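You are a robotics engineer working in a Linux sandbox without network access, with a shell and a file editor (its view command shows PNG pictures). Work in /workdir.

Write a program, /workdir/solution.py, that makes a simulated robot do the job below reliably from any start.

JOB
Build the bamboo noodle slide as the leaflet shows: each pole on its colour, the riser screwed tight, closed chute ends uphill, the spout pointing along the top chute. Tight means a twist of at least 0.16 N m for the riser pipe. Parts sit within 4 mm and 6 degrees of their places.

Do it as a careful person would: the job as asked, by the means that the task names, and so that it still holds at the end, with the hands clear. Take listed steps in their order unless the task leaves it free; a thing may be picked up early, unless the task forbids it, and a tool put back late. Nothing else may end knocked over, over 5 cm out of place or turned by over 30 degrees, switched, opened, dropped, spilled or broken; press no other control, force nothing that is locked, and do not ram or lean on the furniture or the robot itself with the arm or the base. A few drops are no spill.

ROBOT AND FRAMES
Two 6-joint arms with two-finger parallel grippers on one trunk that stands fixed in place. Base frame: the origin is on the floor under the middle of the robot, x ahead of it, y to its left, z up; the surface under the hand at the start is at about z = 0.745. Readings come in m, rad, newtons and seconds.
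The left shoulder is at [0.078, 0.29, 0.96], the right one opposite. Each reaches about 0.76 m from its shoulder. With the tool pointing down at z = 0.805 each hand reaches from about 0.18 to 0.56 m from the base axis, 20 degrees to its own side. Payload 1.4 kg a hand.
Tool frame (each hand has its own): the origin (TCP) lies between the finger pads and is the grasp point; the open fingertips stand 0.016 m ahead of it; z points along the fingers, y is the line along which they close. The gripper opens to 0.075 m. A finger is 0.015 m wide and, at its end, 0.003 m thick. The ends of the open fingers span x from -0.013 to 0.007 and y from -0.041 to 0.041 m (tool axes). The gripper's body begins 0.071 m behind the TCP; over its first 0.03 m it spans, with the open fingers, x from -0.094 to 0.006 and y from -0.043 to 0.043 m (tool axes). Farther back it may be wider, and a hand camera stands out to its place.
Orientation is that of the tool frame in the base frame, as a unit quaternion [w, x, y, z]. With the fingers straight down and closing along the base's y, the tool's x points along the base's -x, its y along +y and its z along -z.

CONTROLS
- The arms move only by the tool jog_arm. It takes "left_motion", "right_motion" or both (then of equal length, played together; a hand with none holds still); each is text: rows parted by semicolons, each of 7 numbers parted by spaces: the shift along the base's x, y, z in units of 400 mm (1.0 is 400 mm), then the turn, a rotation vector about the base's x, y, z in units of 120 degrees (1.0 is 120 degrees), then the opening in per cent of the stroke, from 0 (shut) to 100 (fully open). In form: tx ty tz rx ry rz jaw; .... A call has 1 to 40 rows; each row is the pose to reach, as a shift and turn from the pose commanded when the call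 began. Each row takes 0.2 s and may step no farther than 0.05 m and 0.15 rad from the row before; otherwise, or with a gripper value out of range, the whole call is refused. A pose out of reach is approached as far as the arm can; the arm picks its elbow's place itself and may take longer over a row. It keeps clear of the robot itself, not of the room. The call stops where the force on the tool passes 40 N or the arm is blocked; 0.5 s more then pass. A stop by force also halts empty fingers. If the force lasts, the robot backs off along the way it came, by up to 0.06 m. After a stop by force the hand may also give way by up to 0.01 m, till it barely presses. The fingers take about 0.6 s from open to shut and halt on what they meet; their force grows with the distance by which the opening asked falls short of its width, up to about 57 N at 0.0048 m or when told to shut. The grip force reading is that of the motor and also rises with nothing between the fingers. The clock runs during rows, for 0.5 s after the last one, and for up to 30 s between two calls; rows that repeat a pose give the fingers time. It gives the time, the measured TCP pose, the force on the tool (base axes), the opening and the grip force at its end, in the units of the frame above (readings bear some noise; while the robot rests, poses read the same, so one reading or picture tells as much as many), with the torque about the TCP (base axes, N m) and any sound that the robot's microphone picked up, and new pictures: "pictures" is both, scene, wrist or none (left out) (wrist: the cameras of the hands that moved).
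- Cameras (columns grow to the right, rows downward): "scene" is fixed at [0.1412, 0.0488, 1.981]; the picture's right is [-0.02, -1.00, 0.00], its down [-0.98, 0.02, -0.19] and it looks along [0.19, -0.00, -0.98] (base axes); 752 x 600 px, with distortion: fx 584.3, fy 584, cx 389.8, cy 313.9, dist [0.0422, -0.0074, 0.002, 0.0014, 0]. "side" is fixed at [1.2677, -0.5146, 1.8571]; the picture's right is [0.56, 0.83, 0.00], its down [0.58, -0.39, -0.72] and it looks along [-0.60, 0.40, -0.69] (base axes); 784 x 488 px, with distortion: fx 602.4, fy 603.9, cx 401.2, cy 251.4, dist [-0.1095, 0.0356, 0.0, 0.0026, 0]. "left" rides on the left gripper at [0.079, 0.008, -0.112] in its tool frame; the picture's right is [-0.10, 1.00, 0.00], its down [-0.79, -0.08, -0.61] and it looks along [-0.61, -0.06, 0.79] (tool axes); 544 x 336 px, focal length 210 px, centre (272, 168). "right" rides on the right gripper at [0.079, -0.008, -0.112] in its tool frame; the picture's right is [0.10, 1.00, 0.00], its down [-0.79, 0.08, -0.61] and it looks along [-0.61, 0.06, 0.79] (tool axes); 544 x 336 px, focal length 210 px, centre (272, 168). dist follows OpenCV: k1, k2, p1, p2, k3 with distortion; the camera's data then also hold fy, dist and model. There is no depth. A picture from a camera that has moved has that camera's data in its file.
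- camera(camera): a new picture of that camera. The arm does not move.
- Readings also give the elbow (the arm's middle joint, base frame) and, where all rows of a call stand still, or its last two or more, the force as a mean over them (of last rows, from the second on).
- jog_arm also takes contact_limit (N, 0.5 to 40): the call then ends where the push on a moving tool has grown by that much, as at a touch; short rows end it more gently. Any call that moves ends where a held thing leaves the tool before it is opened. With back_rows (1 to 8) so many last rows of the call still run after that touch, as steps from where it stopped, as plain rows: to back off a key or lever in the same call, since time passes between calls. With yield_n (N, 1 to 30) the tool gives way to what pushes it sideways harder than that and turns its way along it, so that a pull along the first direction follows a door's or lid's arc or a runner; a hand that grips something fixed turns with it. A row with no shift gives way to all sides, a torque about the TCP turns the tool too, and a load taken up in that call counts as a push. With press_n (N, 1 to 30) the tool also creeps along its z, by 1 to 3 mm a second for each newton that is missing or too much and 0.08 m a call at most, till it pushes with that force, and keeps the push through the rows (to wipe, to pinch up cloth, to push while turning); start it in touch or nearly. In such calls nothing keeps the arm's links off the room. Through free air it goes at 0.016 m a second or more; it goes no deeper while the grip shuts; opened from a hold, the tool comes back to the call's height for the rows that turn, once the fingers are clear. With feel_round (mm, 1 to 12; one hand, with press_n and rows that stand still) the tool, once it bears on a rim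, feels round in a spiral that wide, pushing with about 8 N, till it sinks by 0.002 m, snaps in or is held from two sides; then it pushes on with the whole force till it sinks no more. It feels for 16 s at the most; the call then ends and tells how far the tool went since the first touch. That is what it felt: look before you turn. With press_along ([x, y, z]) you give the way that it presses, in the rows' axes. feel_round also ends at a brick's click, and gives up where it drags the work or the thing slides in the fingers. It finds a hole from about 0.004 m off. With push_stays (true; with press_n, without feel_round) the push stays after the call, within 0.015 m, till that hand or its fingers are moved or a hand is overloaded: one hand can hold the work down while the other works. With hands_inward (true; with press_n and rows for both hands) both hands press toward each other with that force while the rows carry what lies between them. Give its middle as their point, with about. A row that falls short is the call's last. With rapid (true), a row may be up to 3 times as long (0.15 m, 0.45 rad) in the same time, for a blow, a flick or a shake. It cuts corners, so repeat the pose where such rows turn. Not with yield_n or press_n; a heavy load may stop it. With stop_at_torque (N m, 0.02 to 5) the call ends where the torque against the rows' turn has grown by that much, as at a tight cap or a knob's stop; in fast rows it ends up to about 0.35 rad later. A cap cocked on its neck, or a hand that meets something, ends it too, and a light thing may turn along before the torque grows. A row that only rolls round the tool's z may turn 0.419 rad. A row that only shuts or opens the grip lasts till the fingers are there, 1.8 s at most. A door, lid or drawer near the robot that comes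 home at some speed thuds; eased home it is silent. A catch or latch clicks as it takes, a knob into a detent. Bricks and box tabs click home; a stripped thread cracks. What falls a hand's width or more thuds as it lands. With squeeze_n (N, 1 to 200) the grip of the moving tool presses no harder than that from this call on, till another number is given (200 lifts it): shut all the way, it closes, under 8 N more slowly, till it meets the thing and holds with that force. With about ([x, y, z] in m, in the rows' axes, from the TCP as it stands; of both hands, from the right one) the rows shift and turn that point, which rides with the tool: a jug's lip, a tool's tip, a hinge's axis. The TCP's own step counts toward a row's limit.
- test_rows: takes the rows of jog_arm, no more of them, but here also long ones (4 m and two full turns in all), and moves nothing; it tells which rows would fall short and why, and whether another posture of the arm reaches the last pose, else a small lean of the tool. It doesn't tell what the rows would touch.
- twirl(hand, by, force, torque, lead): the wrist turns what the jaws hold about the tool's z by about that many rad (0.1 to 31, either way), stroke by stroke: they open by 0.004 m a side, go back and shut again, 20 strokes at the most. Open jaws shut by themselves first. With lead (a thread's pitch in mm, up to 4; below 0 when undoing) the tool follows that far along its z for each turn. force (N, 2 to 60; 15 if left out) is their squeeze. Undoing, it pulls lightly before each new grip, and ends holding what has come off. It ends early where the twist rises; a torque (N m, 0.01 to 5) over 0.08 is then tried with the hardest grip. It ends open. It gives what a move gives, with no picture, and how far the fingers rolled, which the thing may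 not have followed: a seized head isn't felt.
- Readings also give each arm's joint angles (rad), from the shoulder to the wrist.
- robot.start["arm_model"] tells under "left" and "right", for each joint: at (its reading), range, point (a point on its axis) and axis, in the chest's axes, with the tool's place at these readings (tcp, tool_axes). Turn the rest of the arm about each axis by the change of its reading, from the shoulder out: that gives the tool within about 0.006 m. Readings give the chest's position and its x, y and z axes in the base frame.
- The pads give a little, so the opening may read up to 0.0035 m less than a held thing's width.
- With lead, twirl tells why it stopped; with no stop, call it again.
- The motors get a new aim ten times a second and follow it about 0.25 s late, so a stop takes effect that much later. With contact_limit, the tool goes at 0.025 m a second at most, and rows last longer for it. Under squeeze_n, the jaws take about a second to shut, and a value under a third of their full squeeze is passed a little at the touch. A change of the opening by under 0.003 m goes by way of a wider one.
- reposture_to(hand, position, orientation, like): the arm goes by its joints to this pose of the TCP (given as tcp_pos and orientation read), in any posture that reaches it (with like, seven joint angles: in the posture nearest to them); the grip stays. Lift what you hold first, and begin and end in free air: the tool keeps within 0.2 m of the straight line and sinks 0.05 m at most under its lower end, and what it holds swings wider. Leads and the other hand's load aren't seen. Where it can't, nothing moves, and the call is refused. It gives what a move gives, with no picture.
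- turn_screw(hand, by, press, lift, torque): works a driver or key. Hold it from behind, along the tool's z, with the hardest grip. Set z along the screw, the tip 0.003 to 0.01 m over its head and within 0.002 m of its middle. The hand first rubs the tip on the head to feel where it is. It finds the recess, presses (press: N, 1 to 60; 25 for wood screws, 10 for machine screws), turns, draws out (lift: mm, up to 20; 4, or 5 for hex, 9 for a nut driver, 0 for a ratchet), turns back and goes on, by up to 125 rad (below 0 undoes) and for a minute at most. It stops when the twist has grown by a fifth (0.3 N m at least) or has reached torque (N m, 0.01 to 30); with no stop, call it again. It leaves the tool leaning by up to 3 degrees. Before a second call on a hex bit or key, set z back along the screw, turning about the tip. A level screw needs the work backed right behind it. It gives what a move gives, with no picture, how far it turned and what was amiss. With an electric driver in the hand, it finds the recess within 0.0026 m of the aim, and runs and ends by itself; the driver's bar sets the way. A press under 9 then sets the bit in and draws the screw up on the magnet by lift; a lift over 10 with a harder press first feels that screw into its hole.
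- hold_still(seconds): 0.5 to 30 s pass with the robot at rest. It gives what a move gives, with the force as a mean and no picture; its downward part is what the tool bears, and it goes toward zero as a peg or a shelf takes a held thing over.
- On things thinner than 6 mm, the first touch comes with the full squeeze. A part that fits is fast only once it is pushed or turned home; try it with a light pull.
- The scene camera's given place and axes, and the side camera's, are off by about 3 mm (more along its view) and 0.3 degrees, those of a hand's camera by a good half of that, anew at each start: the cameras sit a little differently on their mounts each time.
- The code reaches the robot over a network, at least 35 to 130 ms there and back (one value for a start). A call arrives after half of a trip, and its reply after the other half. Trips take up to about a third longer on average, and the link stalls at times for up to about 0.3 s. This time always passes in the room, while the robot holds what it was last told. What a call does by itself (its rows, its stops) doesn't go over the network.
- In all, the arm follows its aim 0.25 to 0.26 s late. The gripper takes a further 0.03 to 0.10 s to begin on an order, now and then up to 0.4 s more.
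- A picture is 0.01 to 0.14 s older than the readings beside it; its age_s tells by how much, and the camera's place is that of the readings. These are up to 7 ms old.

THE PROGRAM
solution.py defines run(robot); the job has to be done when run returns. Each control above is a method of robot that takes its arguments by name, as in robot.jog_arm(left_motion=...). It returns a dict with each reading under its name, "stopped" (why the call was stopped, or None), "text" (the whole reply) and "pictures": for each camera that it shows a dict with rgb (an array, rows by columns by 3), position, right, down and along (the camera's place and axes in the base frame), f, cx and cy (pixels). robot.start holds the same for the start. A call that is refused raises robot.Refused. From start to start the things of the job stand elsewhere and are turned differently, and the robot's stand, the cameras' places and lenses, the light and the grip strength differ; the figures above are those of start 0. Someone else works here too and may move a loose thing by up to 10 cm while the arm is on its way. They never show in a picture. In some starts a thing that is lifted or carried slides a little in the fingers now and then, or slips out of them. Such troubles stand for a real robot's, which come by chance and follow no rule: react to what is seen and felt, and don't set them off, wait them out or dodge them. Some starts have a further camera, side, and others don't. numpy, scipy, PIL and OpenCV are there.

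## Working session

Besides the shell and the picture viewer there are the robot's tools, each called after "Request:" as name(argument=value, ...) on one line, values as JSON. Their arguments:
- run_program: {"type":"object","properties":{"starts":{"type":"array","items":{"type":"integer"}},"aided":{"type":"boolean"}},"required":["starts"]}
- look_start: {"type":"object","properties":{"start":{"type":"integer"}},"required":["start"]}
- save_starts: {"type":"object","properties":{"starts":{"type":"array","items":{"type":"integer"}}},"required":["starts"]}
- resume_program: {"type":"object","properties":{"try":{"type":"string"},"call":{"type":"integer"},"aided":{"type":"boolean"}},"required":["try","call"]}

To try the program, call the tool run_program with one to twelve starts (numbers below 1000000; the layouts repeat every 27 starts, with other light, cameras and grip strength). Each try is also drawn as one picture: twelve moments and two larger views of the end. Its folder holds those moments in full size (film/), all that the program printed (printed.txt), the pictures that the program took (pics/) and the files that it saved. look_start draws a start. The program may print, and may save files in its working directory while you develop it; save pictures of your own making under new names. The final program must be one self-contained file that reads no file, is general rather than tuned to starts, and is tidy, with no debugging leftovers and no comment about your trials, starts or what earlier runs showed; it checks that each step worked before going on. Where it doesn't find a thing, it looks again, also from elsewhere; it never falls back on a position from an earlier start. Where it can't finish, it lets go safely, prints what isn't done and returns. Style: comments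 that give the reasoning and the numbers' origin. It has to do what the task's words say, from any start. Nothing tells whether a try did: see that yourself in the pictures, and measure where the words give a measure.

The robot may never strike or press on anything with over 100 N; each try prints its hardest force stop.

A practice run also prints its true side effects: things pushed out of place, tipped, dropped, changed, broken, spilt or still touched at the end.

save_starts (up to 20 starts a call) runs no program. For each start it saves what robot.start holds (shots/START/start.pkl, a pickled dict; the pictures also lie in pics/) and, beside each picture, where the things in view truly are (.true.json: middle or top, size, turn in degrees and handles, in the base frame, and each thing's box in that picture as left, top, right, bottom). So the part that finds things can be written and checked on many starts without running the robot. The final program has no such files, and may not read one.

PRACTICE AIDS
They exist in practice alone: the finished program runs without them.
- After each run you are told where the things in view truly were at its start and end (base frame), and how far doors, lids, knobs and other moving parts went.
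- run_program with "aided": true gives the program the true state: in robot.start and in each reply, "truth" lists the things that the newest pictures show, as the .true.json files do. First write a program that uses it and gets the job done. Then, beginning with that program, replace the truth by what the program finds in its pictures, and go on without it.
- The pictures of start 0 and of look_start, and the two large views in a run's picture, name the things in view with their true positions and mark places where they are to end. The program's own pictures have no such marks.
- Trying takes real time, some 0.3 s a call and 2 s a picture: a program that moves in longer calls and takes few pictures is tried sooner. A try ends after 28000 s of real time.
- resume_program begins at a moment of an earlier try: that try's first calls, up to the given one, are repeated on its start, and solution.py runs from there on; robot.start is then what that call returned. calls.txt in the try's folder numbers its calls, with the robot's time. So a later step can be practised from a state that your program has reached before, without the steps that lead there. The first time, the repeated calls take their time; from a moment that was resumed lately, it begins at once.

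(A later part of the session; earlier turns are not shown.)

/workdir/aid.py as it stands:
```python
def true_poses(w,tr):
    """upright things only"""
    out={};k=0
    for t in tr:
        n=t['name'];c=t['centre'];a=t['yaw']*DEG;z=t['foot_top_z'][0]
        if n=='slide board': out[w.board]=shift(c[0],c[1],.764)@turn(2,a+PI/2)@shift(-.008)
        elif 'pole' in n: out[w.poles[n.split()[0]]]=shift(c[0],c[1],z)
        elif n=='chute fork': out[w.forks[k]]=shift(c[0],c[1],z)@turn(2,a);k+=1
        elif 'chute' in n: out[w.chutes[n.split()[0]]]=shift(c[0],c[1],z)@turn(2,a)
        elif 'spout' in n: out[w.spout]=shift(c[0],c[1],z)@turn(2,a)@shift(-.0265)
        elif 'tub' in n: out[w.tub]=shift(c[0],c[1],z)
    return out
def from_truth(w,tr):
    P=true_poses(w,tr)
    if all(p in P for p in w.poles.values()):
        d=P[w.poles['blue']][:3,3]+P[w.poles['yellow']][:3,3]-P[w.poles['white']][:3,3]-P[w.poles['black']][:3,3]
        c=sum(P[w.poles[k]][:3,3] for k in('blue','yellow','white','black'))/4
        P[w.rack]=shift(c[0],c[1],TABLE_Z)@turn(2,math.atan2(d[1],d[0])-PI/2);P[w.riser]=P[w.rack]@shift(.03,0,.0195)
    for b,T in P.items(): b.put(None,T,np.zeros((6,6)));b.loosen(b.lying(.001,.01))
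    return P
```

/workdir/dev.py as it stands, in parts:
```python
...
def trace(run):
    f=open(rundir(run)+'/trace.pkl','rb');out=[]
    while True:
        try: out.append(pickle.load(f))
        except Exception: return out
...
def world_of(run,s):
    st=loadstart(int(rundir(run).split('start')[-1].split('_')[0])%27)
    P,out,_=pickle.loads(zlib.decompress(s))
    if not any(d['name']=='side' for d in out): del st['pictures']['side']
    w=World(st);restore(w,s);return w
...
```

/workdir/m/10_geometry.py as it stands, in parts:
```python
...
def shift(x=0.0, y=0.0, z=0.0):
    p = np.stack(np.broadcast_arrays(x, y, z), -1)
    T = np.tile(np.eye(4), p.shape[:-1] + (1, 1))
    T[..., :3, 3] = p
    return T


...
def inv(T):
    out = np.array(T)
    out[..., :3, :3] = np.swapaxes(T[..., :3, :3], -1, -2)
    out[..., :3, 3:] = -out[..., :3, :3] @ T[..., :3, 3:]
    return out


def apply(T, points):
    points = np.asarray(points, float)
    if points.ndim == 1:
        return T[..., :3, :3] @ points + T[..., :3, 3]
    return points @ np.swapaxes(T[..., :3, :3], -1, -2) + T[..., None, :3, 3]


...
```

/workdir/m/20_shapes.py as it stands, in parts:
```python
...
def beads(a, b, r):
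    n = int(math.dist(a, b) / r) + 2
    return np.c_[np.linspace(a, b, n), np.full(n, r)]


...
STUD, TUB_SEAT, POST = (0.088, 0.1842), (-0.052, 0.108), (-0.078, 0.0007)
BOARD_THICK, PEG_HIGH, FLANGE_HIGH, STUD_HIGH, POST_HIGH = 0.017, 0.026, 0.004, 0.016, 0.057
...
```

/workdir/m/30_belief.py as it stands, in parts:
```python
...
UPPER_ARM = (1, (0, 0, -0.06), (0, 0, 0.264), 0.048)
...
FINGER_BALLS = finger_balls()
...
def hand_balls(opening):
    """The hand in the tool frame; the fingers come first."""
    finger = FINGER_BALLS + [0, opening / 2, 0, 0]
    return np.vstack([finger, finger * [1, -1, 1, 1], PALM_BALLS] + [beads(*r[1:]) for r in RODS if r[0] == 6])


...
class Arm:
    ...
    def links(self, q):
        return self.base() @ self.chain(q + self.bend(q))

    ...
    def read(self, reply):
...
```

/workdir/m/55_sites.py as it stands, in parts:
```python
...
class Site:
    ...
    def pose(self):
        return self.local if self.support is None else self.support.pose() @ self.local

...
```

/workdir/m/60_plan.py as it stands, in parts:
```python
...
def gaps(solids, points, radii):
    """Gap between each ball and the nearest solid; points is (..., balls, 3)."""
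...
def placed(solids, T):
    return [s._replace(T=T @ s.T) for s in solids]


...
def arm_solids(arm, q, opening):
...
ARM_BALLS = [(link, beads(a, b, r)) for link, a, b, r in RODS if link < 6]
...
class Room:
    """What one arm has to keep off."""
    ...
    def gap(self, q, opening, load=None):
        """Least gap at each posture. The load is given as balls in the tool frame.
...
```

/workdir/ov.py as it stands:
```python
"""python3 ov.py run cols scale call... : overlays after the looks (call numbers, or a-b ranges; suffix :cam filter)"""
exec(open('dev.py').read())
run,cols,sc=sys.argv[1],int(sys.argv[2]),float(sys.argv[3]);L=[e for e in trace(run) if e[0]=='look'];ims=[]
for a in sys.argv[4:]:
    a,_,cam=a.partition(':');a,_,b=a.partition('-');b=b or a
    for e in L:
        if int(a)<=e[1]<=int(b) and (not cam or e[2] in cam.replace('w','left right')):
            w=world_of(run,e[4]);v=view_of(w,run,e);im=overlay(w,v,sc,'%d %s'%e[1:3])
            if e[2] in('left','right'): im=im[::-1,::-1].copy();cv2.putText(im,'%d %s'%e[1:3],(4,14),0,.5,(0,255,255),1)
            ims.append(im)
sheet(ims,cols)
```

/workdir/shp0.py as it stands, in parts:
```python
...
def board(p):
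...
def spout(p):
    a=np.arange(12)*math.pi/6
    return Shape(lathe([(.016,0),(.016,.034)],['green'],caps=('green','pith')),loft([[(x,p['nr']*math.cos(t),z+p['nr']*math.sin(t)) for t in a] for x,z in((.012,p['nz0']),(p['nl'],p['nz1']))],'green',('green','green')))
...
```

Request:
run_program(starts=[72,75,76,77,78,79,80,86,87,91])

```text
start 72: the program ran to its end; ended at 1614 s after 921 calls; force stops 0; side effects: none; picture: runs/025_start72/film.png
truly, at the start (base frame, m): slide board middle [0.304, 0.091, 0.803], turned -90.0 degrees; medium chute middle [0.31, 0.455, 0.757], turned -180.0 degrees; short chute middle [0.296, 0.353, 0.757], turned 176.0 degrees; long chute middle [0.283, 0.542, 0.757], turned -179.0 degrees; red banded pole middle [0.423, -0.237, 0.808], turned -90.0 degrees; chute fork middle [0.456, -0.059, 0.765], turned -67.0 degrees; blue banded pole middle [0.423, -0.177, 0.836], turned -90.0 degrees; chute fork middle [0.333, -0.197, 0.765], turned -140.0 degrees; white banded pole middle [0.423, -0.297, 0.831], turned -90.0 degrees; chute fork middle [0.606, -0.133, 0.765], turned 94.0 degrees; yellow banded pole middle [0.483, -0.177, 0.87], turned -90.0 degrees; chute fork middle [0.433, -0.36, 0.765], turned -81.0 degrees; black banded pole middle [0.483, -0.297, 0.859], turned -90.0 degrees; chute fork middle [0.697, -0.193, 0.765], turned -67.0 degrees; bamboo spout middle [0.228, -0.357, 0.762], turned -12.0 degrees; wooden tub middle [0.205, -0.233, 0.769], turned -90.0 degrees
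truly, at the end (base frame, m): slide board middle [0.308, 0.092, 0.803], turned -92.0 degrees; medium chute middle [0.221, 0.043, 0.859], turned 88.0 degrees; short chute middle [0.319, -0.064, 0.919], turned 178.0 degrees; long chute middle [0.388, 0.09, 0.981], turned -92.0 degrees; red banded pole middle [0.218, -0.044, 0.808], turned 118.0 degrees; chute fork middle [0.218, -0.044, 0.858], turned 88.0 degrees; blue banded pole middle [0.379, -0.066, 0.836], turned -92.0 degrees; chute fork middle [0.391, 0.187, 0.981], turned -92.0 degrees; white banded pole middle [0.29, -0.063, 0.831], turned 72.0 degrees; chute fork middle [0.291, -0.063, 0.904], turned 178.0 degrees; yellow banded pole middle [0.391, 0.188, 0.87], turned -32.0 degrees; chute fork middle [0.386, 0.019, 0.961], turned -92.0 degrees; black banded pole middle [0.386, 0.019, 0.859], turned -92.0 degrees; chute fork middle [0.38, -0.066, 0.915], turned -2.0 degrees; bamboo spout middle [0.393, 0.247, 1.048], turned -91.0 degrees; wooden tub middle [0.25, 0.202, 0.789], turned 178.0 degrees
the fork is not where it was
the slide is built

start 75: the program ran to its end; ended at 1505 s after 849 calls; force stops 0; side effects: none; picture: runs/025_start75/film.png
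truly, at the start (base frame, m): slide board middle [0.404, -0.037, 0.803], turned -91.0 degrees; medium chute middle [0.428, 0.316, 0.757], turned 177.0 degrees; short chute middle [0.357, 0.235, 0.757], turned -177.0 degrees; long chute middle [0.449, 0.393, 0.757], turned -179.0 degrees; red banded pole middle [0.523, -0.376, 0.808], turned -87.0 degrees; chute fork middle [0.633, -0.523, 0.765], turned -66.0 degrees; blue banded pole middle [0.52, -0.316, 0.836], turned -87.0 degrees; chute fork middle [0.407, -0.331, 0.765], turned 152.0 degrees; white banded pole middle [0.527, -0.436, 0.831], turned -87.0 degrees; chute fork middle [0.717, -0.415, 0.765], turned 125.0 degrees; yellow banded pole middle [0.58, -0.313, 0.87], turned -87.0 degrees; chute fork middle [0.444, -0.43, 0.765], turned 17.0 degrees; black banded pole middle [0.587, -0.432, 0.859], turned -87.0 degrees; chute fork middle [0.511, -0.55, 0.765], turned -82.0 degrees; bamboo spout middle [0.353, -0.455, 0.762], turned 2.0 degrees; wooden tub middle [0.297, -0.338, 0.769], turned -91.0 degrees
truly, at the end (base frame, m): slide board middle [0.405, -0.037, 0.803], turned -91.0 degrees; medium chute middle [0.318, -0.089, 0.859], turned 89.0 degrees; short chute middle [0.418, -0.193, 0.919], turned 180.0 degrees; long chute middle [0.485, -0.035, 0.981], turned -90.0 degrees; red banded pole middle [0.317, -0.175, 0.808], turned -91.0 degrees; chute fork middle [0.39, -0.192, 0.904], turned -1.0 degrees; blue banded pole middle [0.479, -0.193, 0.836], turned -91.0 degrees; chute fork middle [0.479, -0.192, 0.915], turned -1.0 degrees; white banded pole middle [0.39, -0.192, 0.831], turned -1.0 degrees; chute fork middle [0.317, -0.175, 0.858], turned 89.0 degrees; yellow banded pole middle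 [0.486, 0.06, 0.87], turned -16.0 degrees; chute fork middle [0.484, -0.108, 0.961], turned 90.0 degrees; black banded pole middle [0.484, -0.109, 0.859], turned -91.0 degrees; chute fork middle [0.486, 0.061, 0.981], turned -91.0 degrees; bamboo spout middle [0.487, 0.119, 1.048], turned -89.0 degrees; wooden tub middle [0.347, 0.072, 0.789], turned 107.0 degrees
the slide is built

start 76: the program ran to its end; ended at 1557 s after 865 calls; force stops 0; side effects: none; picture: runs/025_start76/film.png
truly, at the start (base frame, m): slide board middle [0.391, 0.009, 0.803], turned -88.0 degrees; medium chute middle [0.396, 0.36, 0.757], turned -178.0 degrees; short chute middle [0.384, 0.28, 0.757], turned -176.0 degrees; long chute middle [0.51, 0.446, 0.757], turned 177.0 degrees; red banded pole middle [0.523, -0.327, 0.808], turned -91.0 degrees; chute fork middle [0.699, -0.387, 0.765], turned -124.0 degrees; blue banded pole middle [0.524, -0.267, 0.836], turned -91.0 degrees; chute fork middle [0.613, -0.057, 0.765], turned 66.0 degrees; white banded pole middle [0.522, -0.387, 0.831], turned -91.0 degrees; chute fork middle [0.432, -0.473, 0.765], turned 72.0 degrees; yellow banded pole middle [0.584, -0.268, 0.87], turned -91.0 degrees; chute fork middle [0.442, -0.288, 0.765], turned -13.0 degrees; black banded pole middle [0.582, -0.388, 0.859], turned -91.0 degrees; chute fork middle [0.537, -0.481, 0.765], turned -103.0 degrees; bamboo spout middle [0.298, -0.423, 0.762], turned 7.0 degrees; wooden tub middle [0.307, -0.307, 0.769], turned -94.0 degrees
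truly, at the end (base frame, m): slide board middle [0.391, 0.009, 0.803], turned -88.0 degrees; medium chute middle [0.307, -0.045, 0.859], turned 92.0 degrees; short chute middle [0.412, -0.145, 0.919], turned -178.0 degrees; long chute middle [0.472, 0.014, 0.981], turned -88.0 degrees; red banded pole middle [0.31, -0.132, 0.808], turned -103.0 degrees; chute fork middle [0.31, -0.131, 0.858], turned -88.0 degrees; blue banded pole middle [0.472, -0.143, 0.836], turned -88.0 degrees; chute fork middle [0.383, -0.146, 0.904], turned 2.0 degrees; white banded pole middle [0.383, -0.146, 0.831], turned -14.0 degrees; chute fork middle [0.468, 0.111, 0.981], turned 91.0 degrees; yellow banded pole middle [0.468, 0.11, 0.87], turned -58.0 degrees; chute fork middle [0.473, -0.058, 0.961], turned -88.0 degrees; black banded pole middle [0.473, -0.059, 0.859], turned -88.0 degrees; chute fork middle [0.473, -0.143, 0.915], turned 2.0 degrees; bamboo spout middle [0.467, 0.17, 1.048], turned -86.0 degrees; wooden tub middle [0.329, 0.115, 0.789], turned 92.0 degrees
the fork is not where it was
the slide is built

start 77: the program ran to its end; ended at 1626 s after 855 calls; force stops 0; side effects: none; picture: runs/025_start77/film.png
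truly, at the start (base frame, m): slide board middle [0.335, 0.151, 0.803], turned -90.0 degrees; medium chute middle [0.36, 0.505, 0.757], turned -180.0 degrees; short chute middle [0.357, 0.424, 0.757], turned -172.0 degrees; long chute middle [0.357, 0.628, 0.757], turned 160.0 degrees; red banded pole middle [0.475, -0.18, 0.808], turned -90.0 degrees; chute fork middle [0.556, -0.025, 0.765], turned 13.0 degrees; blue banded pole middle [0.475, -0.12, 0.836], turned -90.0 degrees; chute fork middle [0.383, -0.123, 0.765], turned -97.0 degrees; white banded pole middle [0.475, -0.24, 0.831], turned -90.0 degrees; chute fork middle [0.383, -0.213, 0.765], turned -131.0 degrees; yellow banded pole middle [0.535, -0.12, 0.87], turned -90.0 degrees; chute fork middle [0.659, -0.166, 0.765], turned 15.0 degrees; black banded pole middle [0.535, -0.24, 0.859], turned -90.0 degrees; chute fork middle [0.436, -0.309, 0.765], turned 50.0 degrees; bamboo spout middle [0.239, -0.267, 0.762], turned 3.0 degrees; wooden tub middle [0.258, -0.148, 0.769], turned -93.0 degrees
truly, at the end (base frame, m): slide board middle [0.339, 0.153, 0.803], turned -90.0 degrees; medium chute middle [0.254, 0.101, 0.859], turned 90.0 degrees; short chute middle [0.353, -0.002, 0.919], turned 180.0 degrees; long chute middle [0.419, 0.154, 0.981], turned -90.0 degrees; red banded pole middle [0.252, 0.016, 0.808], turned -30.0 degrees; chute fork middle [0.419, 0.082, 0.961], turned 89.0 degrees; blue banded pole middle [0.414, -0.002, 0.836], turned -90.0 degrees; chute fork middle [0.42, 0.251, 0.981], turned -90.0 degrees; white banded pole middle [0.325, -0.001, 0.831], turned -120.0 degrees; chute fork middle [0.414, -0.001, 0.915], turned 0.0 degrees; yellow banded pole middle [0.42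, 0.251, 0.87], turned 14.0 degrees; chute fork middle [0.252, 0.016, 0.858], turned 90.0 degrees; black banded pole middle [0.418, 0.082, 0.859], turned -90.0 degrees; chute fork middle [0.325, -0.002, 0.904], turned 179.0 degrees; bamboo spout middle [0.421, 0.311, 1.048], turned -87.0 degrees; wooden tub middle [0.28, 0.261, 0.789], turned 0.0 degrees
the hand does not get to the spout
the slide is built

start 78: the program ran to its end; ended at 1538 s after 908 calls; force stops 0; side effects: none; picture: runs/025_start78/film.png
truly, at the start (base frame, m): slide board middle [0.292, 0.04, 0.803], turned -93.0 degrees; medium chute middle [0.274, 0.405, 0.757], turned -179.0 degrees; short chute middle [0.273, 0.323, 0.757], turned 179.0 degrees; long chute middle [0.295, 0.482, 0.757], turned 180.0 degrees; red banded pole middle [0.425, -0.28, 0.808], turned -90.0 degrees; chute fork middle [0.472, -0.085, 0.765], turned -3.0 degrees; blue banded pole middle [0.425, -0.22, 0.836], turned -90.0 degrees; chute fork middle [0.559, -0.29, 0.765], turned -32.0 degrees; white banded pole middle [0.425, -0.34, 0.831], turned -90.0 degrees; chute fork middle [0.534, -0.426, 0.765], turned -83.0 degrees; yellow banded pole middle [0.485, -0.22, 0.87], turned -90.0 degrees; chute fork middle [0.335, -0.295, 0.765], turned -114.0 degrees; black banded pole middle [0.485, -0.34, 0.859], turned -90.0 degrees; chute fork middle [0.657, -0.356, 0.765], turned -80.0 degrees; bamboo spout middle [0.274, -0.409, 0.762], turned 106.0 degrees; wooden tub middle [0.208, -0.27, 0.769], turned -92.0 degrees
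truly, at the end (base frame, m): slide board middle [0.309, 0.04, 0.803], turned -94.0 degrees; medium chute middle [0.219, -0.006, 0.859], turned 86.0 degrees; short chute middle [0.315, -0.116, 0.919], turned 176.0 degrees; long chute middle [0.389, 0.036, 0.981], turned -94.0 degrees; red banded pole middle [0.214, -0.093, 0.808], turned -169.0 degrees; chute fork middle [0.396, 0.132, 0.981], turned 86.0 degrees; blue banded pole middle [0.374, -0.12, 0.836], turned -96.0 degrees; chute fork middle [0.285, -0.114, 0.904], turned -4.0 degrees; white banded pole middle [0.285, -0.114, 0.831], turned -95.0 degrees; chute fork middle [0.374, -0.12, 0.915], turned -6.0 degrees; yellow banded pole middle [0.396, 0.132, 0.87], turned -20.0 degrees; chute fork middle [0.384, -0.036, 0.961], turned -94.0 degrees; black banded pole middle [0.384, -0.036, 0.859], turned -94.0 degrees; chute fork middle [0.214, -0.092, 0.858], turned -94.0 degrees; bamboo spout middle [0.4, 0.191, 1.048], turned -93.0 degrees; wooden tub middle [0.257, 0.153, 0.789], turned 86.0 degrees
the slide is built

start 79: the program ran to its end; ended at 1595 s after 912 calls; force stops 0; side effects: none; picture: runs/025_start79/film.png
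truly, at the start (base frame, m): slide board middle [0.429, 0.112, 0.803], turned -92.0 degrees; medium chute middle [0.383, 0.455, 0.757], turned -180.0 degrees; short chute middle [0.403, 0.372, 0.757], turned -178.0 degrees; long chute middle [0.395, 0.565, 0.757], turned 172.0 degrees; red banded pole middle [0.515, -0.214, 0.808], turned -90.0 degrees; chute fork middle [0.709, -0.316, 0.765], turned 174.0 degrees; blue banded pole middle [0.515, -0.154, 0.836], turned -90.0 degrees; chute fork middle [0.428, -0.17, 0.765], turned 177.0 degrees; white banded pole middle [0.515, -0.274, 0.831], turned -90.0 degrees; chute fork middle [0.438, -0.26, 0.765], turned -82.0 degrees; yellow banded pole middle [0.575, -0.154, 0.87], turned -90.0 degrees; chute fork middle [0.481, -0.329, 0.765], turned -83.0 degrees; black banded pole middle [0.575, -0.274, 0.859], turned -90.0 degrees; chute fork middle [0.629, -0.279, 0.765], turned -176.0 degrees; bamboo spout middle [0.275, -0.321, 0.762], turned 20.0 degrees; wooden tub middle [0.308, -0.21, 0.769], turned -90.0 degrees
truly, at the end (base frame, m): slide board middle [0.428, 0.112, 0.803], turned -92.0 degrees; medium chute middle [0.341, 0.063, 0.859], turned 89.0 degrees; short chute middle [0.44, -0.043, 0.919], turned 178.0 degrees; long chute middle [0.508, 0.111, 0.981], turned -91.0 degrees; red banded pole middle [0.339, -0.023, 0.808], turned -137.0 degrees; chute fork middle [0.339, -0.023, 0.858], turned -92.0 degrees; blue banded pole middle [0.5, -0.044, 0.836], turned -91.0 degrees; chute fork middle [0.511, 0.208, 0.981], turned 88.0 degrees; white banded pole middle [0.411, -0.042, 0.831], turned -16.0 degrees; chute fork middle [0.5, -0.044, 0.915], turned -1.0 degrees; yellow banded pole middle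 [0.511, 0.209, 0.87], turned -31.0 degrees; chute fork middle [0.506, 0.04, 0.961], turned -91.0 degrees; black banded pole middle [0.506, 0.04, 0.859], turned -91.0 degrees; chute fork middle [0.411, -0.042, 0.904], turned 179.0 degrees; bamboo spout middle [0.513, 0.268, 1.048], turned -89.0 degrees; wooden tub middle [0.372, 0.222, 0.789], turned -43.0 degrees
the fork is not where it was
the slide is built

start 80: the program ran to its end; ended at 1573 s after 838 calls; force stops 0; side effects: none; picture: runs/025_start80/film.png
truly, at the start (base frame, m): slide board middle [0.354, 0.053, 0.803], turned -91.0 degrees; medium chute middle [0.36, 0.405, 0.757], turned -180.0 degrees; short chute middle [0.317, 0.321, 0.757], turned -174.0 degrees; long chute middle [0.339, 0.531, 0.757], turned -160.0 degrees; red banded pole middle [0.475, -0.28, 0.808], turned -90.0 degrees; chute fork middle [0.54, -0.082, 0.765], turned 140.0 degrees; blue banded pole middle [0.475, -0.22, 0.836], turned -90.0 degrees; chute fork middle [0.617, -0.234, 0.765], turned 55.0 degrees; white banded pole middle [0.475, -0.34, 0.831], turned -90.0 degrees; chute fork middle [0.376, -0.202, 0.765], turned -80.0 degrees; yellow banded pole middle [0.535, -0.22, 0.87], turned -90.0 degrees; chute fork middle [0.399, -0.268, 0.765], turned 61.0 degrees; black banded pole middle [0.535, -0.34, 0.859], turned -90.0 degrees; chute fork middle [0.481, -0.416, 0.765], turned -57.0 degrees; bamboo spout middle [0.344, -0.381, 0.762], turned -91.0 degrees; wooden tub middle [0.25, -0.247, 0.769], turned -88.0 degrees
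truly, at the end (base frame, m): slide board middle [0.354, 0.053, 0.803], turned -91.0 degrees; medium chute middle [0.266, 0.002, 0.859], turned 89.0 degrees; short chute middle [0.365, -0.103, 0.919], turned 179.0 degrees; long chute middle [0.433, 0.054, 0.981], turned -91.0 degrees; red banded pole middle [0.265, -0.083, 0.808], turned -44.0 degrees; chute fork middle [0.265, -0.083, 0.858], turned 89.0 degrees; blue banded pole middle [0.426, -0.103, 0.836], turned -91.0 degrees; chute fork middle [0.337, -0.102, 0.904], turned 179.0 degrees; white banded pole middle [0.337, -0.102, 0.831], turned -121.0 degrees; chute fork middle [0.426, -0.103, 0.915], turned -1.0 degrees; yellow banded pole middle [0.435, 0.15, 0.87], turned -46.0 degrees; chute fork middle [0.436, 0.15, 0.981], turned 89.0 degrees; black banded pole middle [0.432, -0.019, 0.859], turned -91.0 degrees; chute fork middle [0.433, -0.019, 0.961], turned -91.0 degrees; bamboo spout middle [0.437, 0.208, 1.048], turned -91.0 degrees; wooden tub middle [0.296, 0.163, 0.789], turned 32.0 degrees
the right arm was stopped: stopped in row 6 (left hand): the arm was blocked (arm near the other arm); the commanded pose is now the measured one
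the long chute has moved
the slide is built

start 86: the program ran to its end; ended at 1806 s after 994 calls; force stops 0; side effects: none; picture: runs/025_start86/film.png
truly, at the start (base frame, m): slide board middle [0.288, 0.04, 0.803], turned -89.0 degrees; medium chute middle [0.312, 0.427, 0.757], turned -180.0 degrees; short chute middle [0.31, 0.328, 0.757], turned -169.0 degrees; long chute middle [0.309, 0.531, 0.757], turned -167.0 degrees; red banded pole middle [0.425, -0.28, 0.808], turned -90.0 degrees; chute fork middle [0.351, -0.253, 0.765], turned -10.0 degrees; blue banded pole middle [0.425, -0.22, 0.836], turned -90.0 degrees; chute fork middle [0.484, 0.042, 0.765], turned 145.0 degrees; white banded pole middle [0.425, -0.34, 0.831], turned -90.0 degrees; chute fork middle [0.566, -0.418, 0.765], turned 41.0 degrees; yellow banded pole middle [0.485, -0.22, 0.87], turned -90.0 degrees; chute fork middle [0.32, -0.397, 0.765], turned -3.0 degrees; black banded pole middle [0.485, -0.34, 0.859], turned -90.0 degrees; chute fork middle [0.396, -0.415, 0.765], turned 5.0 degrees; bamboo spout middle [0.208, -0.431, 0.762], turned 18.0 degrees; wooden tub middle [0.207, -0.283, 0.769], turned -91.0 degrees
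truly, at the end (base frame, m): slide board middle [0.309, 0.043, 0.803], turned -88.0 degrees; medium chute middle [0.225, -0.012, 0.859], turned 92.0 degrees; short chute middle [0.331, -0.112, 0.919], turned -178.0 degrees; long chute middle [0.389, 0.047, 0.981], turned -88.0 degrees; red banded pole middle [0.228, -0.098, 0.808], turned 1.0 degrees; chute fork middle [0.301, -0.112, 0.904], turned 2.0 degrees; blue banded pole middle [0.391, -0.109, 0.836], turned -88.0 degrees; chute fork middle [0.385, 0.144, 0.981], turned -88.0 degrees; white banded pole middle [0.301, -0.112, 0.831], turned -88.0 degrees; chute fork middle [0.228, -0.098, 0.858], turned 92.0 degrees; yellow banded pole middle [0.385, 0.144, 0.87], turned -13.0 degrees; chute fork middle [0.391, -0.024, 0.961], turned 93.0 degrees; black banded pole middle [0.392, -0.024, 0.859], turned -58.0 degrees; chute fork middle [0.391, -0.109, 0.915], turned 2.0 degrees; bamboo spout middle [0.383, 0.203, 1.048], turned -87.0 degrees; wooden tub middle [0.244, 0.149, 0.789], turned -180.0 degrees
the slide is built

start 87: the program ran to its end; ended at 1690 s after 942 calls; force stops 0; side effects: none; picture: runs/025_start87/film.png
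truly, at the start (base frame, m): slide board middle [0.304, 0.004, 0.803], turned -93.0 degrees; medium chute middle [0.314, 0.344, 0.757], turned -179.0 degrees; short chute middle [0.267, 0.263, 0.757], turned -180.0 degrees; long chute middle [0.406, 0.447, 0.757], turned -176.0 degrees; red banded pole middle [0.434, -0.366, 0.808], turned -99.0 degrees; chute fork middle [0.387, -0.243, 0.765], turned -93.0 degrees; blue banded pole middle [0.443, -0.306, 0.836], turned -99.0 degrees; chute fork middle [0.336, -0.311, 0.765], turned -18.0 degrees; white banded pole middle [0.424, -0.425, 0.831], turned -99.0 degrees; chute fork middle [0.495, -0.158, 0.765], turned -46.0 degrees; yellow banded pole middle [0.503, -0.316, 0.87], turned -99.0 degrees; chute fork middle [0.316, -0.435, 0.765], turned -67.0 degrees; black banded pole middle [0.483, -0.435, 0.859], turned -99.0 degrees; chute fork middle [0.684, -0.306, 0.765], turned -167.0 degrees; bamboo spout middle [0.217, -0.451, 0.762], turned -8.0 degrees; wooden tub middle [0.219, -0.315, 0.769], turned -91.0 degrees
truly, at the end (base frame, m): slide board middle [0.304, 0.005, 0.803], turned -92.0 degrees; medium chute middle [0.216, -0.044, 0.859], turned 87.0 degrees; short chute middle [0.313, -0.151, 0.919], turned 177.0 degrees; long chute middle [0.384, 0.002, 0.981], turned -93.0 degrees; red banded pole middle [0.212, -0.129, 0.808], turned -17.0 degrees; chute fork middle [0.373, -0.152, 0.915], turned -2.0 degrees; blue banded pole middle [0.374, -0.153, 0.836], turned -92.0 degrees; chute fork middle [0.382, -0.069, 0.961], turned -92.0 degrees; white banded pole middle [0.284, -0.149, 0.831], turned 57.0 degrees; chute fork middle [0.284, -0.149, 0.904], turned -2.0 degrees; yellow banded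 pole middle [0.388, 0.1, 0.87], turned -3.0 degrees; chute fork middle [0.388, 0.1, 0.981], turned -91.0 degrees; black banded pole middle [0.381, -0.069, 0.859], turned -93.0 degrees; chute fork middle [0.213, -0.129, 0.858], turned 87.0 degrees; bamboo spout middle [0.391, 0.159, 1.048], turned -91.0 degrees; wooden tub middle [0.248, 0.115, 0.789], turned -31.0 degrees
the slide is built

start 91: the program ran to its end; ended at 1571 s after 908 calls; force stops 0; side effects: none; picture: runs/025_start91/film.png
truly, at the start (base frame, m): slide board middle [0.284, 0.14, 0.803], turned -91.0 degrees; medium chute middle [0.325, 0.516, 0.757], turned 180.0 degrees; short chute middle [0.296, 0.438, 0.757], turned 176.0 degrees; long chute middle [0.382, 0.626, 0.757], turned 165.0 degrees; red banded pole middle [0.425, -0.18, 0.808], turned -90.0 degrees; chute fork middle [0.512, 0.076, 0.765], turned 70.0 degrees; blue banded pole middle [0.425, -0.12, 0.836], turned -90.0 degrees; chute fork middle [0.567, -0.198, 0.765], turned 93.0 degrees; white banded pole middle [0.425, -0.24, 0.831], turned -90.0 degrees; chute fork middle [0.33, -0.14, 0.765], turned 57.0 degrees; yellow banded pole middle [0.485, -0.12, 0.87], turned -90.0 degrees; chute fork middle [0.379, -0.32, 0.765], turned -108.0 degrees; black banded pole middle [0.485, -0.24, 0.859], turned -90.0 degrees; chute fork middle [0.543, -0.303, 0.765], turned -168.0 degrees; bamboo spout middle [0.268, -0.317, 0.762], turned 15.0 degrees; wooden tub middle [0.208, -0.16, 0.769], turned -90.0 degrees
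truly, at the end (base frame, m): slide board middle [0.302, 0.14, 0.803], turned -92.0 degrees; medium chute middle [0.214, 0.091, 0.859], turned 88.0 degrees; short chute middle [0.314, -0.015, 0.919], turned 178.0 degrees; long chute middle [0.382, 0.14, 0.981], turned -92.0 degrees; chute fork middle [0.212, 0.004, 0.858], turned 88.0 degrees; blue banded pole middle [0.374, -0.017, 0.836], turned 42.0 degrees; chute fork middle [0.284, -0.013, 0.904], turned 178.0 degrees; white banded pole middle [0.285, -0.014, 0.831], turned -92.0 degrees; chute fork middle [0.385, 0.236, 0.981], turned 88.0 degrees; yellow banded pole middle [0.385, 0.237, 0.87], turned 13.0 degrees; chute fork middle [0.381, 0.068, 0.961], turned -92.0 degrees; black banded pole middle [0.38, 0.068, 0.859], turned -92.0 degrees; chute fork middle [0.373, -0.017, 0.915], turned -2.0 degrees; bamboo spout middle [0.387, 0.296, 1.048], turned -91.0 degrees; wooden tub middle [0.244, 0.25, 0.789], turned -3.0 degrees; noodle basket middle [0.245, 0.25, 0.803], turned -107.0 degrees
the slide is built
```

```bash
cd /workdir; ls runs/025_start80; head -c 600 runs/025_start80/printed.txt; grep -hE "swivelled|  then|slid " runs/025*/log.txt | head -20; grep -c again runs/025*/log.txt; grep -h " again" runs/025*/log.txt | head -20; grep -h "^\[.*real" runs/025*/log.txt
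```

```text
calls.txt
film
film.png
log.txt
pics
printed.txt
solution.py
trace.pkl
the right arm was stopped: stopped in row 6 (left hand): the arm was blocked (arm near the other arm); the commanded pose is now the measured one
the long chute has moved
the slide is built
[734 1380s] slid long chute
runs/025_start72/log.txt:0
runs/025_start75/log.txt:0
runs/025_start76/log.txt:0
runs/025_start77/log.txt:0
runs/025_start78/log.txt:2
runs/025_start79/log.txt:4
runs/025_start80/log.txt:2
runs/025_start86/log.txt:0
runs/025_start87/log.txt:0
runs/025_start91/log.txt:0
[82 164s]  again [ 4.4457  7.3849 12.2719] [-2.2 -3.1 -0.3]
[83 166s]  again [ 4.5529  6.4114 12.1425] [-1.2 -3.  -1.2]
[56 121s]  again [ 9.1855  0.5079 12.1378] [ 1.   0.5 -1.2]
[57 123s]  again [ 2.3529 -0.2724  8.9078] [ 0.8 -0.7 -1.7]
[204 407s]  again [ 1.0123  0.9343 21.3841] [0.8 0.9 0.7]
[279 522s]  again [-0.611  -0.778  15.3133] [ 0.3 -0.7  0.2]
[97 233s]  again [1.433  2.364  9.1276] [-1.4 -2.9 -1.1]
[98 234s]  again [1.1213 2.6613 8.9638] [-3.4 -4.2 -0.5]
[921 1614s] real 1601 s, robot calls 1253 s, 363 pics
[849 1505s] real 1450 s, robot calls 1157 s, 340 pics
[865 1557s] real 1474 s, robot calls 1163 s, 352 pics
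[855 1625s] real 1560 s, robot calls 1207 s, 344 pics
[908 1538s] real 1469 s, robot calls 1188 s, 356 pics
[912 1594s] real 1474 s, robot calls 1205 s, 365 pics
[838 1573s] real 1492 s, robot calls 1154 s, 342 pics
[994 1806s] real 1661 s, robot calls 1331 s, 383 pics
[942 1689s] real 1618 s, robot calls 1303 s, 369 pics
[908 1571s] real 1494 s, robot calls 1202 s, 354 pics
```

```bash
cd /workdir; grep -B12 -A8 "TROUBLE the right arm was" runs/025_start80/log.txt | cut -c1-200; grep -B10 -A4 "TROUBLE" runs/025_start77/log.txt | cut -c1-160
```

```text
[81 207s] then direct -0.00
[85 214s] load riser [-0.0017  0.0001  0.0003 -0.0002 -0.0188  0.001 ] [124.8095 172.    ] 0.031
[86 216s] watch 14 [0.0009] 0.0021
[89 223s] load riser [-0.0017 -0.      0.0003 -0.0011  0.0025  0.0041] [199.3779 262.    ] 0.031
[93 227s]  step [-1.7885 -0.1676 15.9801]
[94 228s]  step [ 0.9635  1.8605 15.5892]
[95 229s]  step [ 0.3234 -0.4367 15.5842]
[95 229s] hover [-0.1558 -0.1318] [0.6944 0.9129 0.8877]
[96 232s]  first [ 1.0486  0.6142 10.0429] [-1.2  1.4  0.4]
[97 233s]  again [1.433  2.364  9.1276] [-1.4 -2.9 -1.1]
[98 234s]  again [1.1213 2.6613 8.9638] [-3.4 -4.2 -0.5]
   [101] jog_arm {} stops so far: 1|stopped in row 6 (left hand): the arm was blocked (arm near the other arm); the commanded pose is now the measured one STOP: stopped in row 6 (left hand): the arm w
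[101 238s] TROUBLE the right arm was stopped: stopped in row 6 (left hand): the arm was blocked (arm near the other arm); the commanded pose is now the measured one

   [102] jog_arm {} stops so far: 1  
   [103] jog_arm {} stops so far: 1  
   [104] jog_arm {} stops so far: 1  
[106 254s] inspect []
[106 254s] MARK cycle
[106 254s] sweep left 0.1987 59.9999 [ 60. -80.]
   [107] jog_arm {} stops so far: 1  
[42 105s] shut 0.031 0.032 [ 0.58 -0.04  0.45]
[44 108s] load spout [-0.0012  0.0001  0.0006  0.0041  0.0058 -0.0149] [ 88.6858 111.    ] 0.031
[44 108s] then [0.2724 0.0987 0.764 ] 3.87
[46 116s] load spout [-0.0014  0.0001  0.0008  0.0043  0.0062 -0.0153] [ 78.711 110.   ] 0.031
[52 125s] RESULT spout station [ 0.6863  0.0873 -0.0407] [-0.0099  0.0211 -0.5839] [ 76.3391 119.    ] True
[55 134s] inspect []
[55 134s] MARK cycle
[55 134s] PLAN spout right direct 1.42 [ 0.0037 -0.0021  0.0223] [-0.433  0.25  -0.866] 0.032
[58 163s] pregrasp spout [ 95.981 126.   ] [-0.0004  0.0005  0.0001 -0.0019 -0.0004 -0.0228]
[64 170s] at [-0.0009 -0.0003 -0.0057 -0.0019 -0.001   0.0057] [-1.6 -9.7  8.7]
[65 172s] TROUBLE the hand does not get to the spout

[69 181s] inspect []
[69 181s] MARK cycle
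[69 181s] PLAN spout left direct 2.14 [ 0.0313 -0.006   0.0314] [-0.1055  0.5    -0.8596] 0.012
```

```bash
cd /workdir; cat > e7.py <<'E'
exec(open('dev.py').read())
run='025_start80'
for e in trace(run):
    if e[0]=='call' and 96<=e[1]<=102 and e[2]!='camera':
        r=e[4];print(e[1],[k for k in e[3]],len(list(e[3].values())[0].split(';')),r['left_tcp_pos'],r['left_wrist_force'],r['right_tcp_pos'],r['right_wrist_force'],r['left_joint angles'],r['right_joint angles'])
e=[e for e in trace(run) if e[0]=='look' and e[1]<=99][-1];w=world_of(run,e[4])
for c in trace(run):
    if c[0]=='call' and 96<=c[1]<=102 and c[2]!='camera':
        w.read(c[4]);l,r=w.arms
        P=np.vstack([np.c_[apply(r.links(r.q)[k],b[:,:3]),b[:,3]] for k,b in ARM_BALLS+[(6,hand_balls(r.width)),(1,beads(*UPPER_ARM[1:]))]])
        g=gaps(arm_solids(l,l.q,l.width),P[:,:3],P[:,3]);print(c[1],g.min(),P[g.argmin()],g.argmin(),len(P))
E
python3 e7.py; python3 ov.py 025_start80 2 1 85-89; cp v/m.png v/m1.png; python3 ov.py 025_start77 2 1 58-61
```

```text
96 ['right_motion'] 8 [0.4607, 0.3414, 0.8418] [-1.3, -0.5, -0.7] [0.4348, 0.2328, 1.032] [-1.2, 1.4, 0.4] [-0.12, 0.977, 0.0, 0.981, 1.363, 1.569, 0.166] [1.089, 0.742, 0.0, 1.148, -0.037, 2.143, 0.129]
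97 ['right_motion'] 2 [0.4607, 0.3414, 0.8417] [-1.1, 0.3, 1.1] [0.4352, 0.2339, 1.0311] [-1.4, -2.9, -1.1] [-0.12, 0.977, 0.0, 0.981, 1.363, 1.569, 0.166] [1.089, 0.745, 0.0, 1.148, -0.042, 2.14, 0.129]
98 ['right_motion'] 2 [0.4607, 0.3414, 0.8417] [-0.8, 1.0, 0.6] [0.4352, 0.2344, 1.031] [-3.4, -4.2, -0.5] [-0.12, 0.979, 0.0, 0.981, 1.363, 1.569, 0.166] [1.089, 0.749, 0.0, 1.141, -0.037, 2.14, 0.131]
99 ['right_motion'] 2 [0.4607, 0.3414, 0.8417] [-1.9, 0.0, 0.8] [0.4351, 0.2344, 1.0311] [-2.4, -4.5, -2.6] [-0.12, 0.979, 0.0, 0.981, 1.363, 1.569, 0.166] [1.089, 0.749, 0.0, 1.14, -0.035, 2.142, 0.131]
100 ['right_motion'] 2 [0.4607, 0.3413, 0.8416] [-0.8, 0.6, 0.7] [0.4351, 0.2345, 1.031] [-0.1, 0.1, -0.5] [-0.12, 0.979, 0.0, 0.981, 1.363, 1.569, 0.166] [1.089, 0.749, 0.0, 1.141, -0.035, 2.142, 0.131]
101 ['right_motion'] 14 [0.4606, 0.3416, 0.8418] [-0.7, -0.3, 0.4] [0.4274, 0.229, 1.0376] [-2.3, -3.2, -1.3] [-0.122, 0.977, 0.0, 0.981, 1.363, 1.569, 0.166] [1.1, 0.702, 0.0, 1.208, -0.07, 2.159, 0.131]
102 ['left_motion'] 25 [0.1254, 0.5324, 1.0508] [1.2, -0.5, 0.5] [0.4275, 0.229, 1.0379] [-2.0, -2.7, -0.3] [-1.3, -0.609, 0.0, 2.1, 0.894, 1.566, 0.003] [1.1, 0.702, 0.0, 1.206, -0.07, 2.159, 0.131]
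96 0.04 [ 0.1655 -0.1324  1.1545  0.05  ] 0 106
97 0.04 [ 0.1659 -0.1319  1.1539  0.05  ] 0 106
98 0.04 [ 0.1662 -0.1313  1.1533  0.05  ] 0 106
99 0.04 [ 0.1661 -0.1312  1.1532  0.05  ] 0 106
100 0.04 [ 0.1662 -0.1312  1.1532  0.05  ] 0 106
101 0.04 [ 0.1604 -0.1384  1.1614  0.05  ] 0 106
102 0.04 [ 0.1604 -0.1384  1.1614  0.05  ] 0 106
```

View /workdir/v/m1.png

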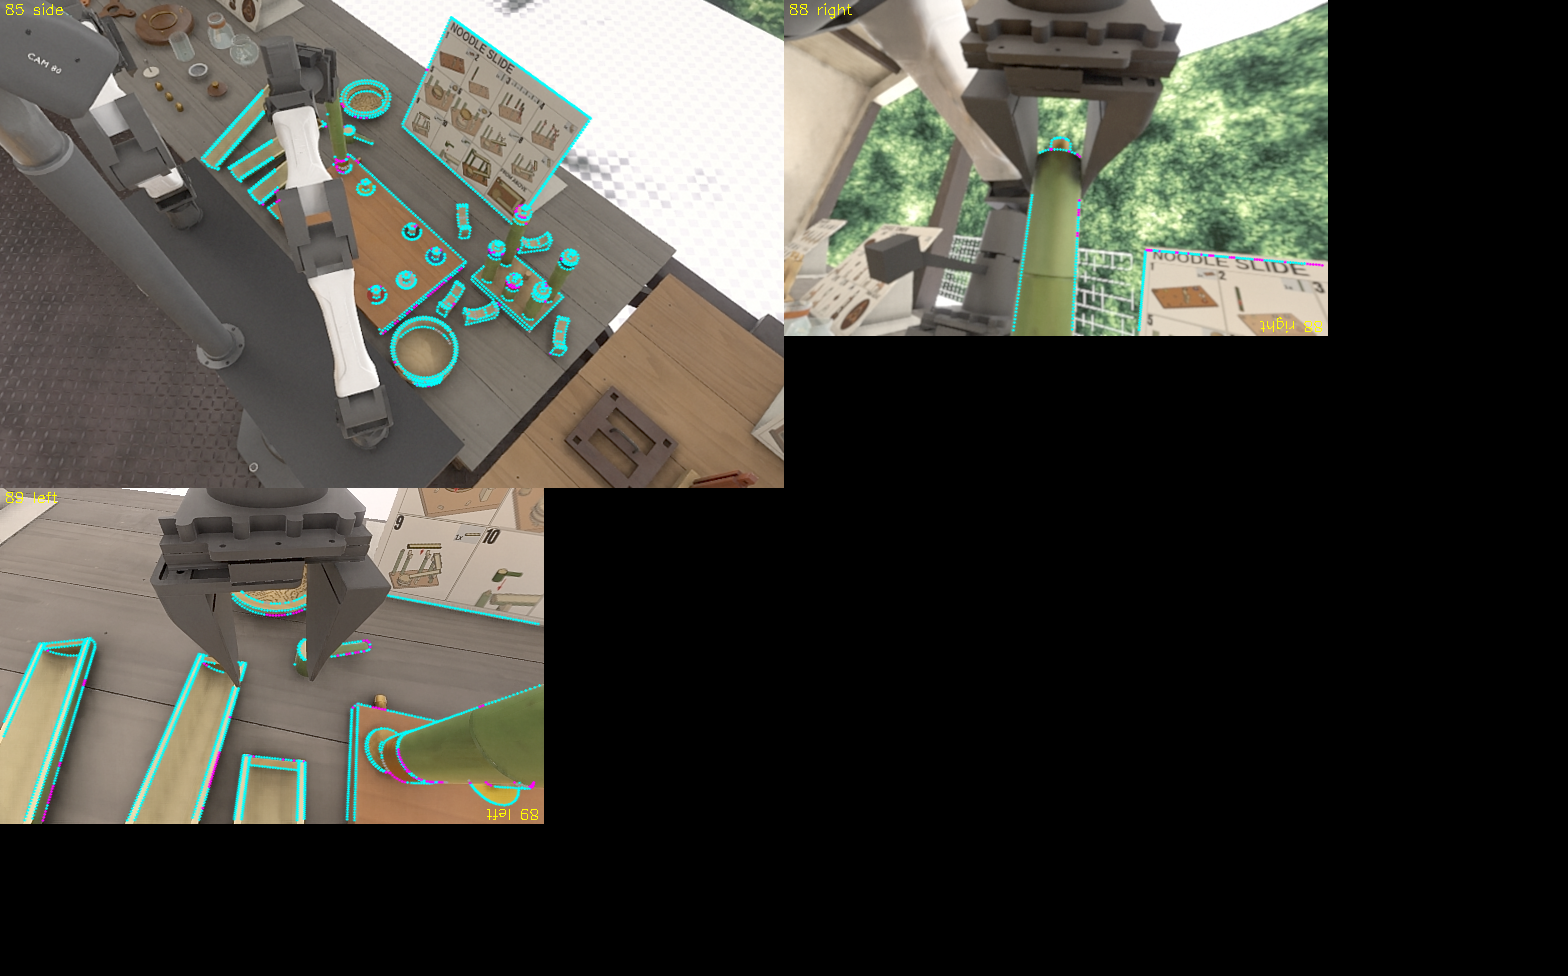

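View /workdir/v/m.png

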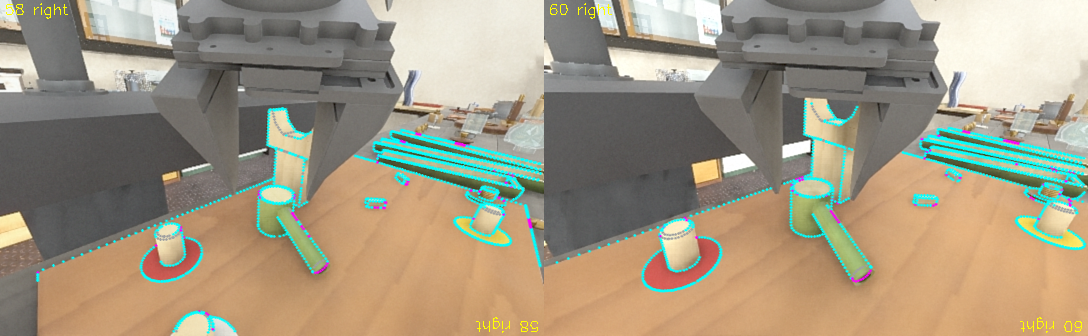

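```bash
cd /workdir; cat > e7.py <<'E'
exec(open('dev.py').read())
run='025_start77'
e=[e for e in trace(run) if e[0]=='look' and e[1]<=61][-1];w=world_of(run,e[4])
for c in trace(run):
    if c[0]=='call' and 59<=c[1]<=65 and c[2]!='camera':
        w.read(c[4]);l,r=w.arms
        B=hand_balls(r.width);P=apply(r.pose(),B[:,:3])
        g=gaps(placed(w.board.kind.solids,w.board.pose()),P,B[:,3]);k=g.argmin()
        g2=gaps(placed(w.spout.kind.solids,w.spout.pose()),P,B[:,3]);k2=g2.argmin()
        print(c[1],r.force,r.moment,'%.4f'%g[k],B[k],apply(inv(w.board.pose()),P[k]),'%.4f'%g2[k2],'arm %.4f'%Room(w,r,[w.board,w.spout]).gap(r.q,r.width),r.q)
E
python3 e7.py; grep -h "near the other arm" runs/02*/log.txt | cut -c1-150 | head
```

```text
59 [ 1.6  2.1 -0.2] [-0.06  0.03  0.03] 0.0259 [-0.0444 -0.0291 -0.044   0.0041] [-0.0295 -0.0327  0.1106] 0.0091 arm 0.0400 [ 0.985   0.7049  1.5252  0.7052 -0.4612 -1.3069]
61 [ 1.8 -0.4  2.8] [-0.03  0.06  0.03] 0.0132 [-0.065 -0.03  -0.058  0.005] [-0.0434 -0.0179  0.1134] 0.0081 arm 0.0400 [ 1.007   0.7356  1.5595  0.6212 -0.4608 -1.272 ]
62 [ 0.5 -4.   3.8] [ 0.38  0.08 -0.02] 0.0105 [-0.065  -0.0299 -0.058   0.005 ] [-0.0438 -0.0171  0.1109] 0.0087 arm 0.0400 [ 1.0108  0.7417  1.5566  0.6198 -0.4537 -1.257 ]
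63 [-0.7 -5.8  6.2] [ 0.69 -0.01  0.04] 0.0101 [-0.065  -0.0298 -0.058   0.005 ] [-0.044  -0.0169  0.1105] 0.0085 arm 0.0400 [ 1.0114  0.7422  1.5577  0.6168 -0.4535 -1.2552]
64 [-1.6 -9.7  8.7] [ 1.05 -0.07 -0.04] 0.0096 [-0.065  -0.0296 -0.058   0.005 ] [-0.0445 -0.0167  0.1101] 0.0084 arm 0.0400 [ 1.012   0.7465  1.5502  0.6265 -0.4536 -1.2601]
65 [-0.4  0.4 -0.7] [ 0.05  0.   -0.03] 0.0353 [-0.034 -0.028 -0.031  0.003] [-0.0269 -0.0443  0.1007] 0.0130 arm 0.0400 [ 0.9672  0.6887  1.5172  0.7659 -0.4558 -1.326 ]
   [101] jog_arm {} stops so far: 1|stopped in row 6 (left hand): the arm was blocked (arm near the other arm); the commanded pose is now the measured
[101 238s] TROUBLE the right arm was stopped: stopped in row 6 (left hand): the arm was blocked (arm near the other arm); the commanded pose is now th
```

```bash
cd /workdir; cat > e7.py <<'E'
exec(open('dev.py').read())
run='025_start77'
e=[e for e in trace(run) if e[0]=='look' and e[1]<=61][-1];w=world_of(run,e[4])
c=[c for c in trace(run) if c[0]=='call' and c[1]==64][0];w.read(c[4]);r=w.arms[1]
T=inv(r.pose())@w.board.pose()@shift(*POST,POST_HIGH)
for p in ((0.034,-0.011,0.04),(0.034,0.011,0.04),(0.0289,-0.011,0.04),(0.034,-0.011,0.0),(-0.034,-0.011,0.04)): print(apply(T,p), r.width)
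print(FINGER_BALLS)
E
python3 e7.py; python3 crop.py 2>&1 | tail -1; head -c 700 crop2.py
```

```text
[-0.0626 -0.0341 -0.0443] 0.0493
[-0.0774 -0.0481 -0.036 ] 0.0493
[-0.0654 -0.0302 -0.0427] 0.0493
[-0.0428 -0.0342 -0.0096] 0.0493
[-0.1002  0.0183 -0.0228] 0.0493
[[ 0.0048  0.0022  0.0135  0.0022]
 [-0.0029  0.0022  0.0135  0.0022]
 [ 0.0048  0.0022  0.007   0.0022]
 [-0.0093  0.0022  0.007   0.0022]
 [ 0.0047  0.0023  0.      0.0023]
 [-0.0049  0.0022  0.      0.0022]
 [-0.0147  0.0022  0.      0.0022]
 [ 0.0036  0.0034 -0.009   0.0034]
 [-0.008   0.0024 -0.009   0.0024]
 [-0.0209  0.0022 -0.009   0.0022]
 [ 0.002   0.005  -0.019   0.005 ]
 [-0.0111  0.0035 -0.019   0.0035]
 [-0.027   0.0022 -0.019   0.0022]
 [-0.0004  0.0074 -0.031   0.0074]
 [-0.015   0.0052 -0.031   0.0052]
 [-0.034   0.003  -0.031   0.003 ]
 [-0.0031  0.0101 -0.044   0.0101]
 [-0.0207  0.0071 -0.044   0.0071]
 [-0.0444  0.0041 -0.044   0.0041]
 [-0.0054  0.0124 -0.058   0.0124]
 [-0.0315  0.0087 -0.058   0.0087]
 [-0.065   0.005  -0.058   0.005 ]]
IndexError: list index out of range
"""python3 crop2.py run name cols a-b : crops round a body after each look"""
exec(open('dev.py').read())
run,name,cols=sys.argv[1],sys.argv[2],int(sys.argv[3]);ims=[]
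for rg in sys.argv[4:]:
  a,_,b=rg.partition('-');b=b or a
  for e in trace(run):
    if e[0]=='look' and int(a)<=e[1]<=int(b):
        w=world_of(run,e[4]);v=view_of(w,run,e)
        B=[f for f in w.forks if f.parent is w.poles[name[5:]]][0] if name.startswith('fork:') else [t for t in w.things if t.name==name][0]
        h,c=e[5].get(B.name+str(B.index.start),(0,0))
        if c<15: continue
        uv=v.pixels(apply(inv(v.T)@B.pose(),B.kind.shape.points));m=(uv.min(0)+uv.max(0))/2;r=np.ptp(uv,axis=0).max()/2+8;sc=160/r
    
```

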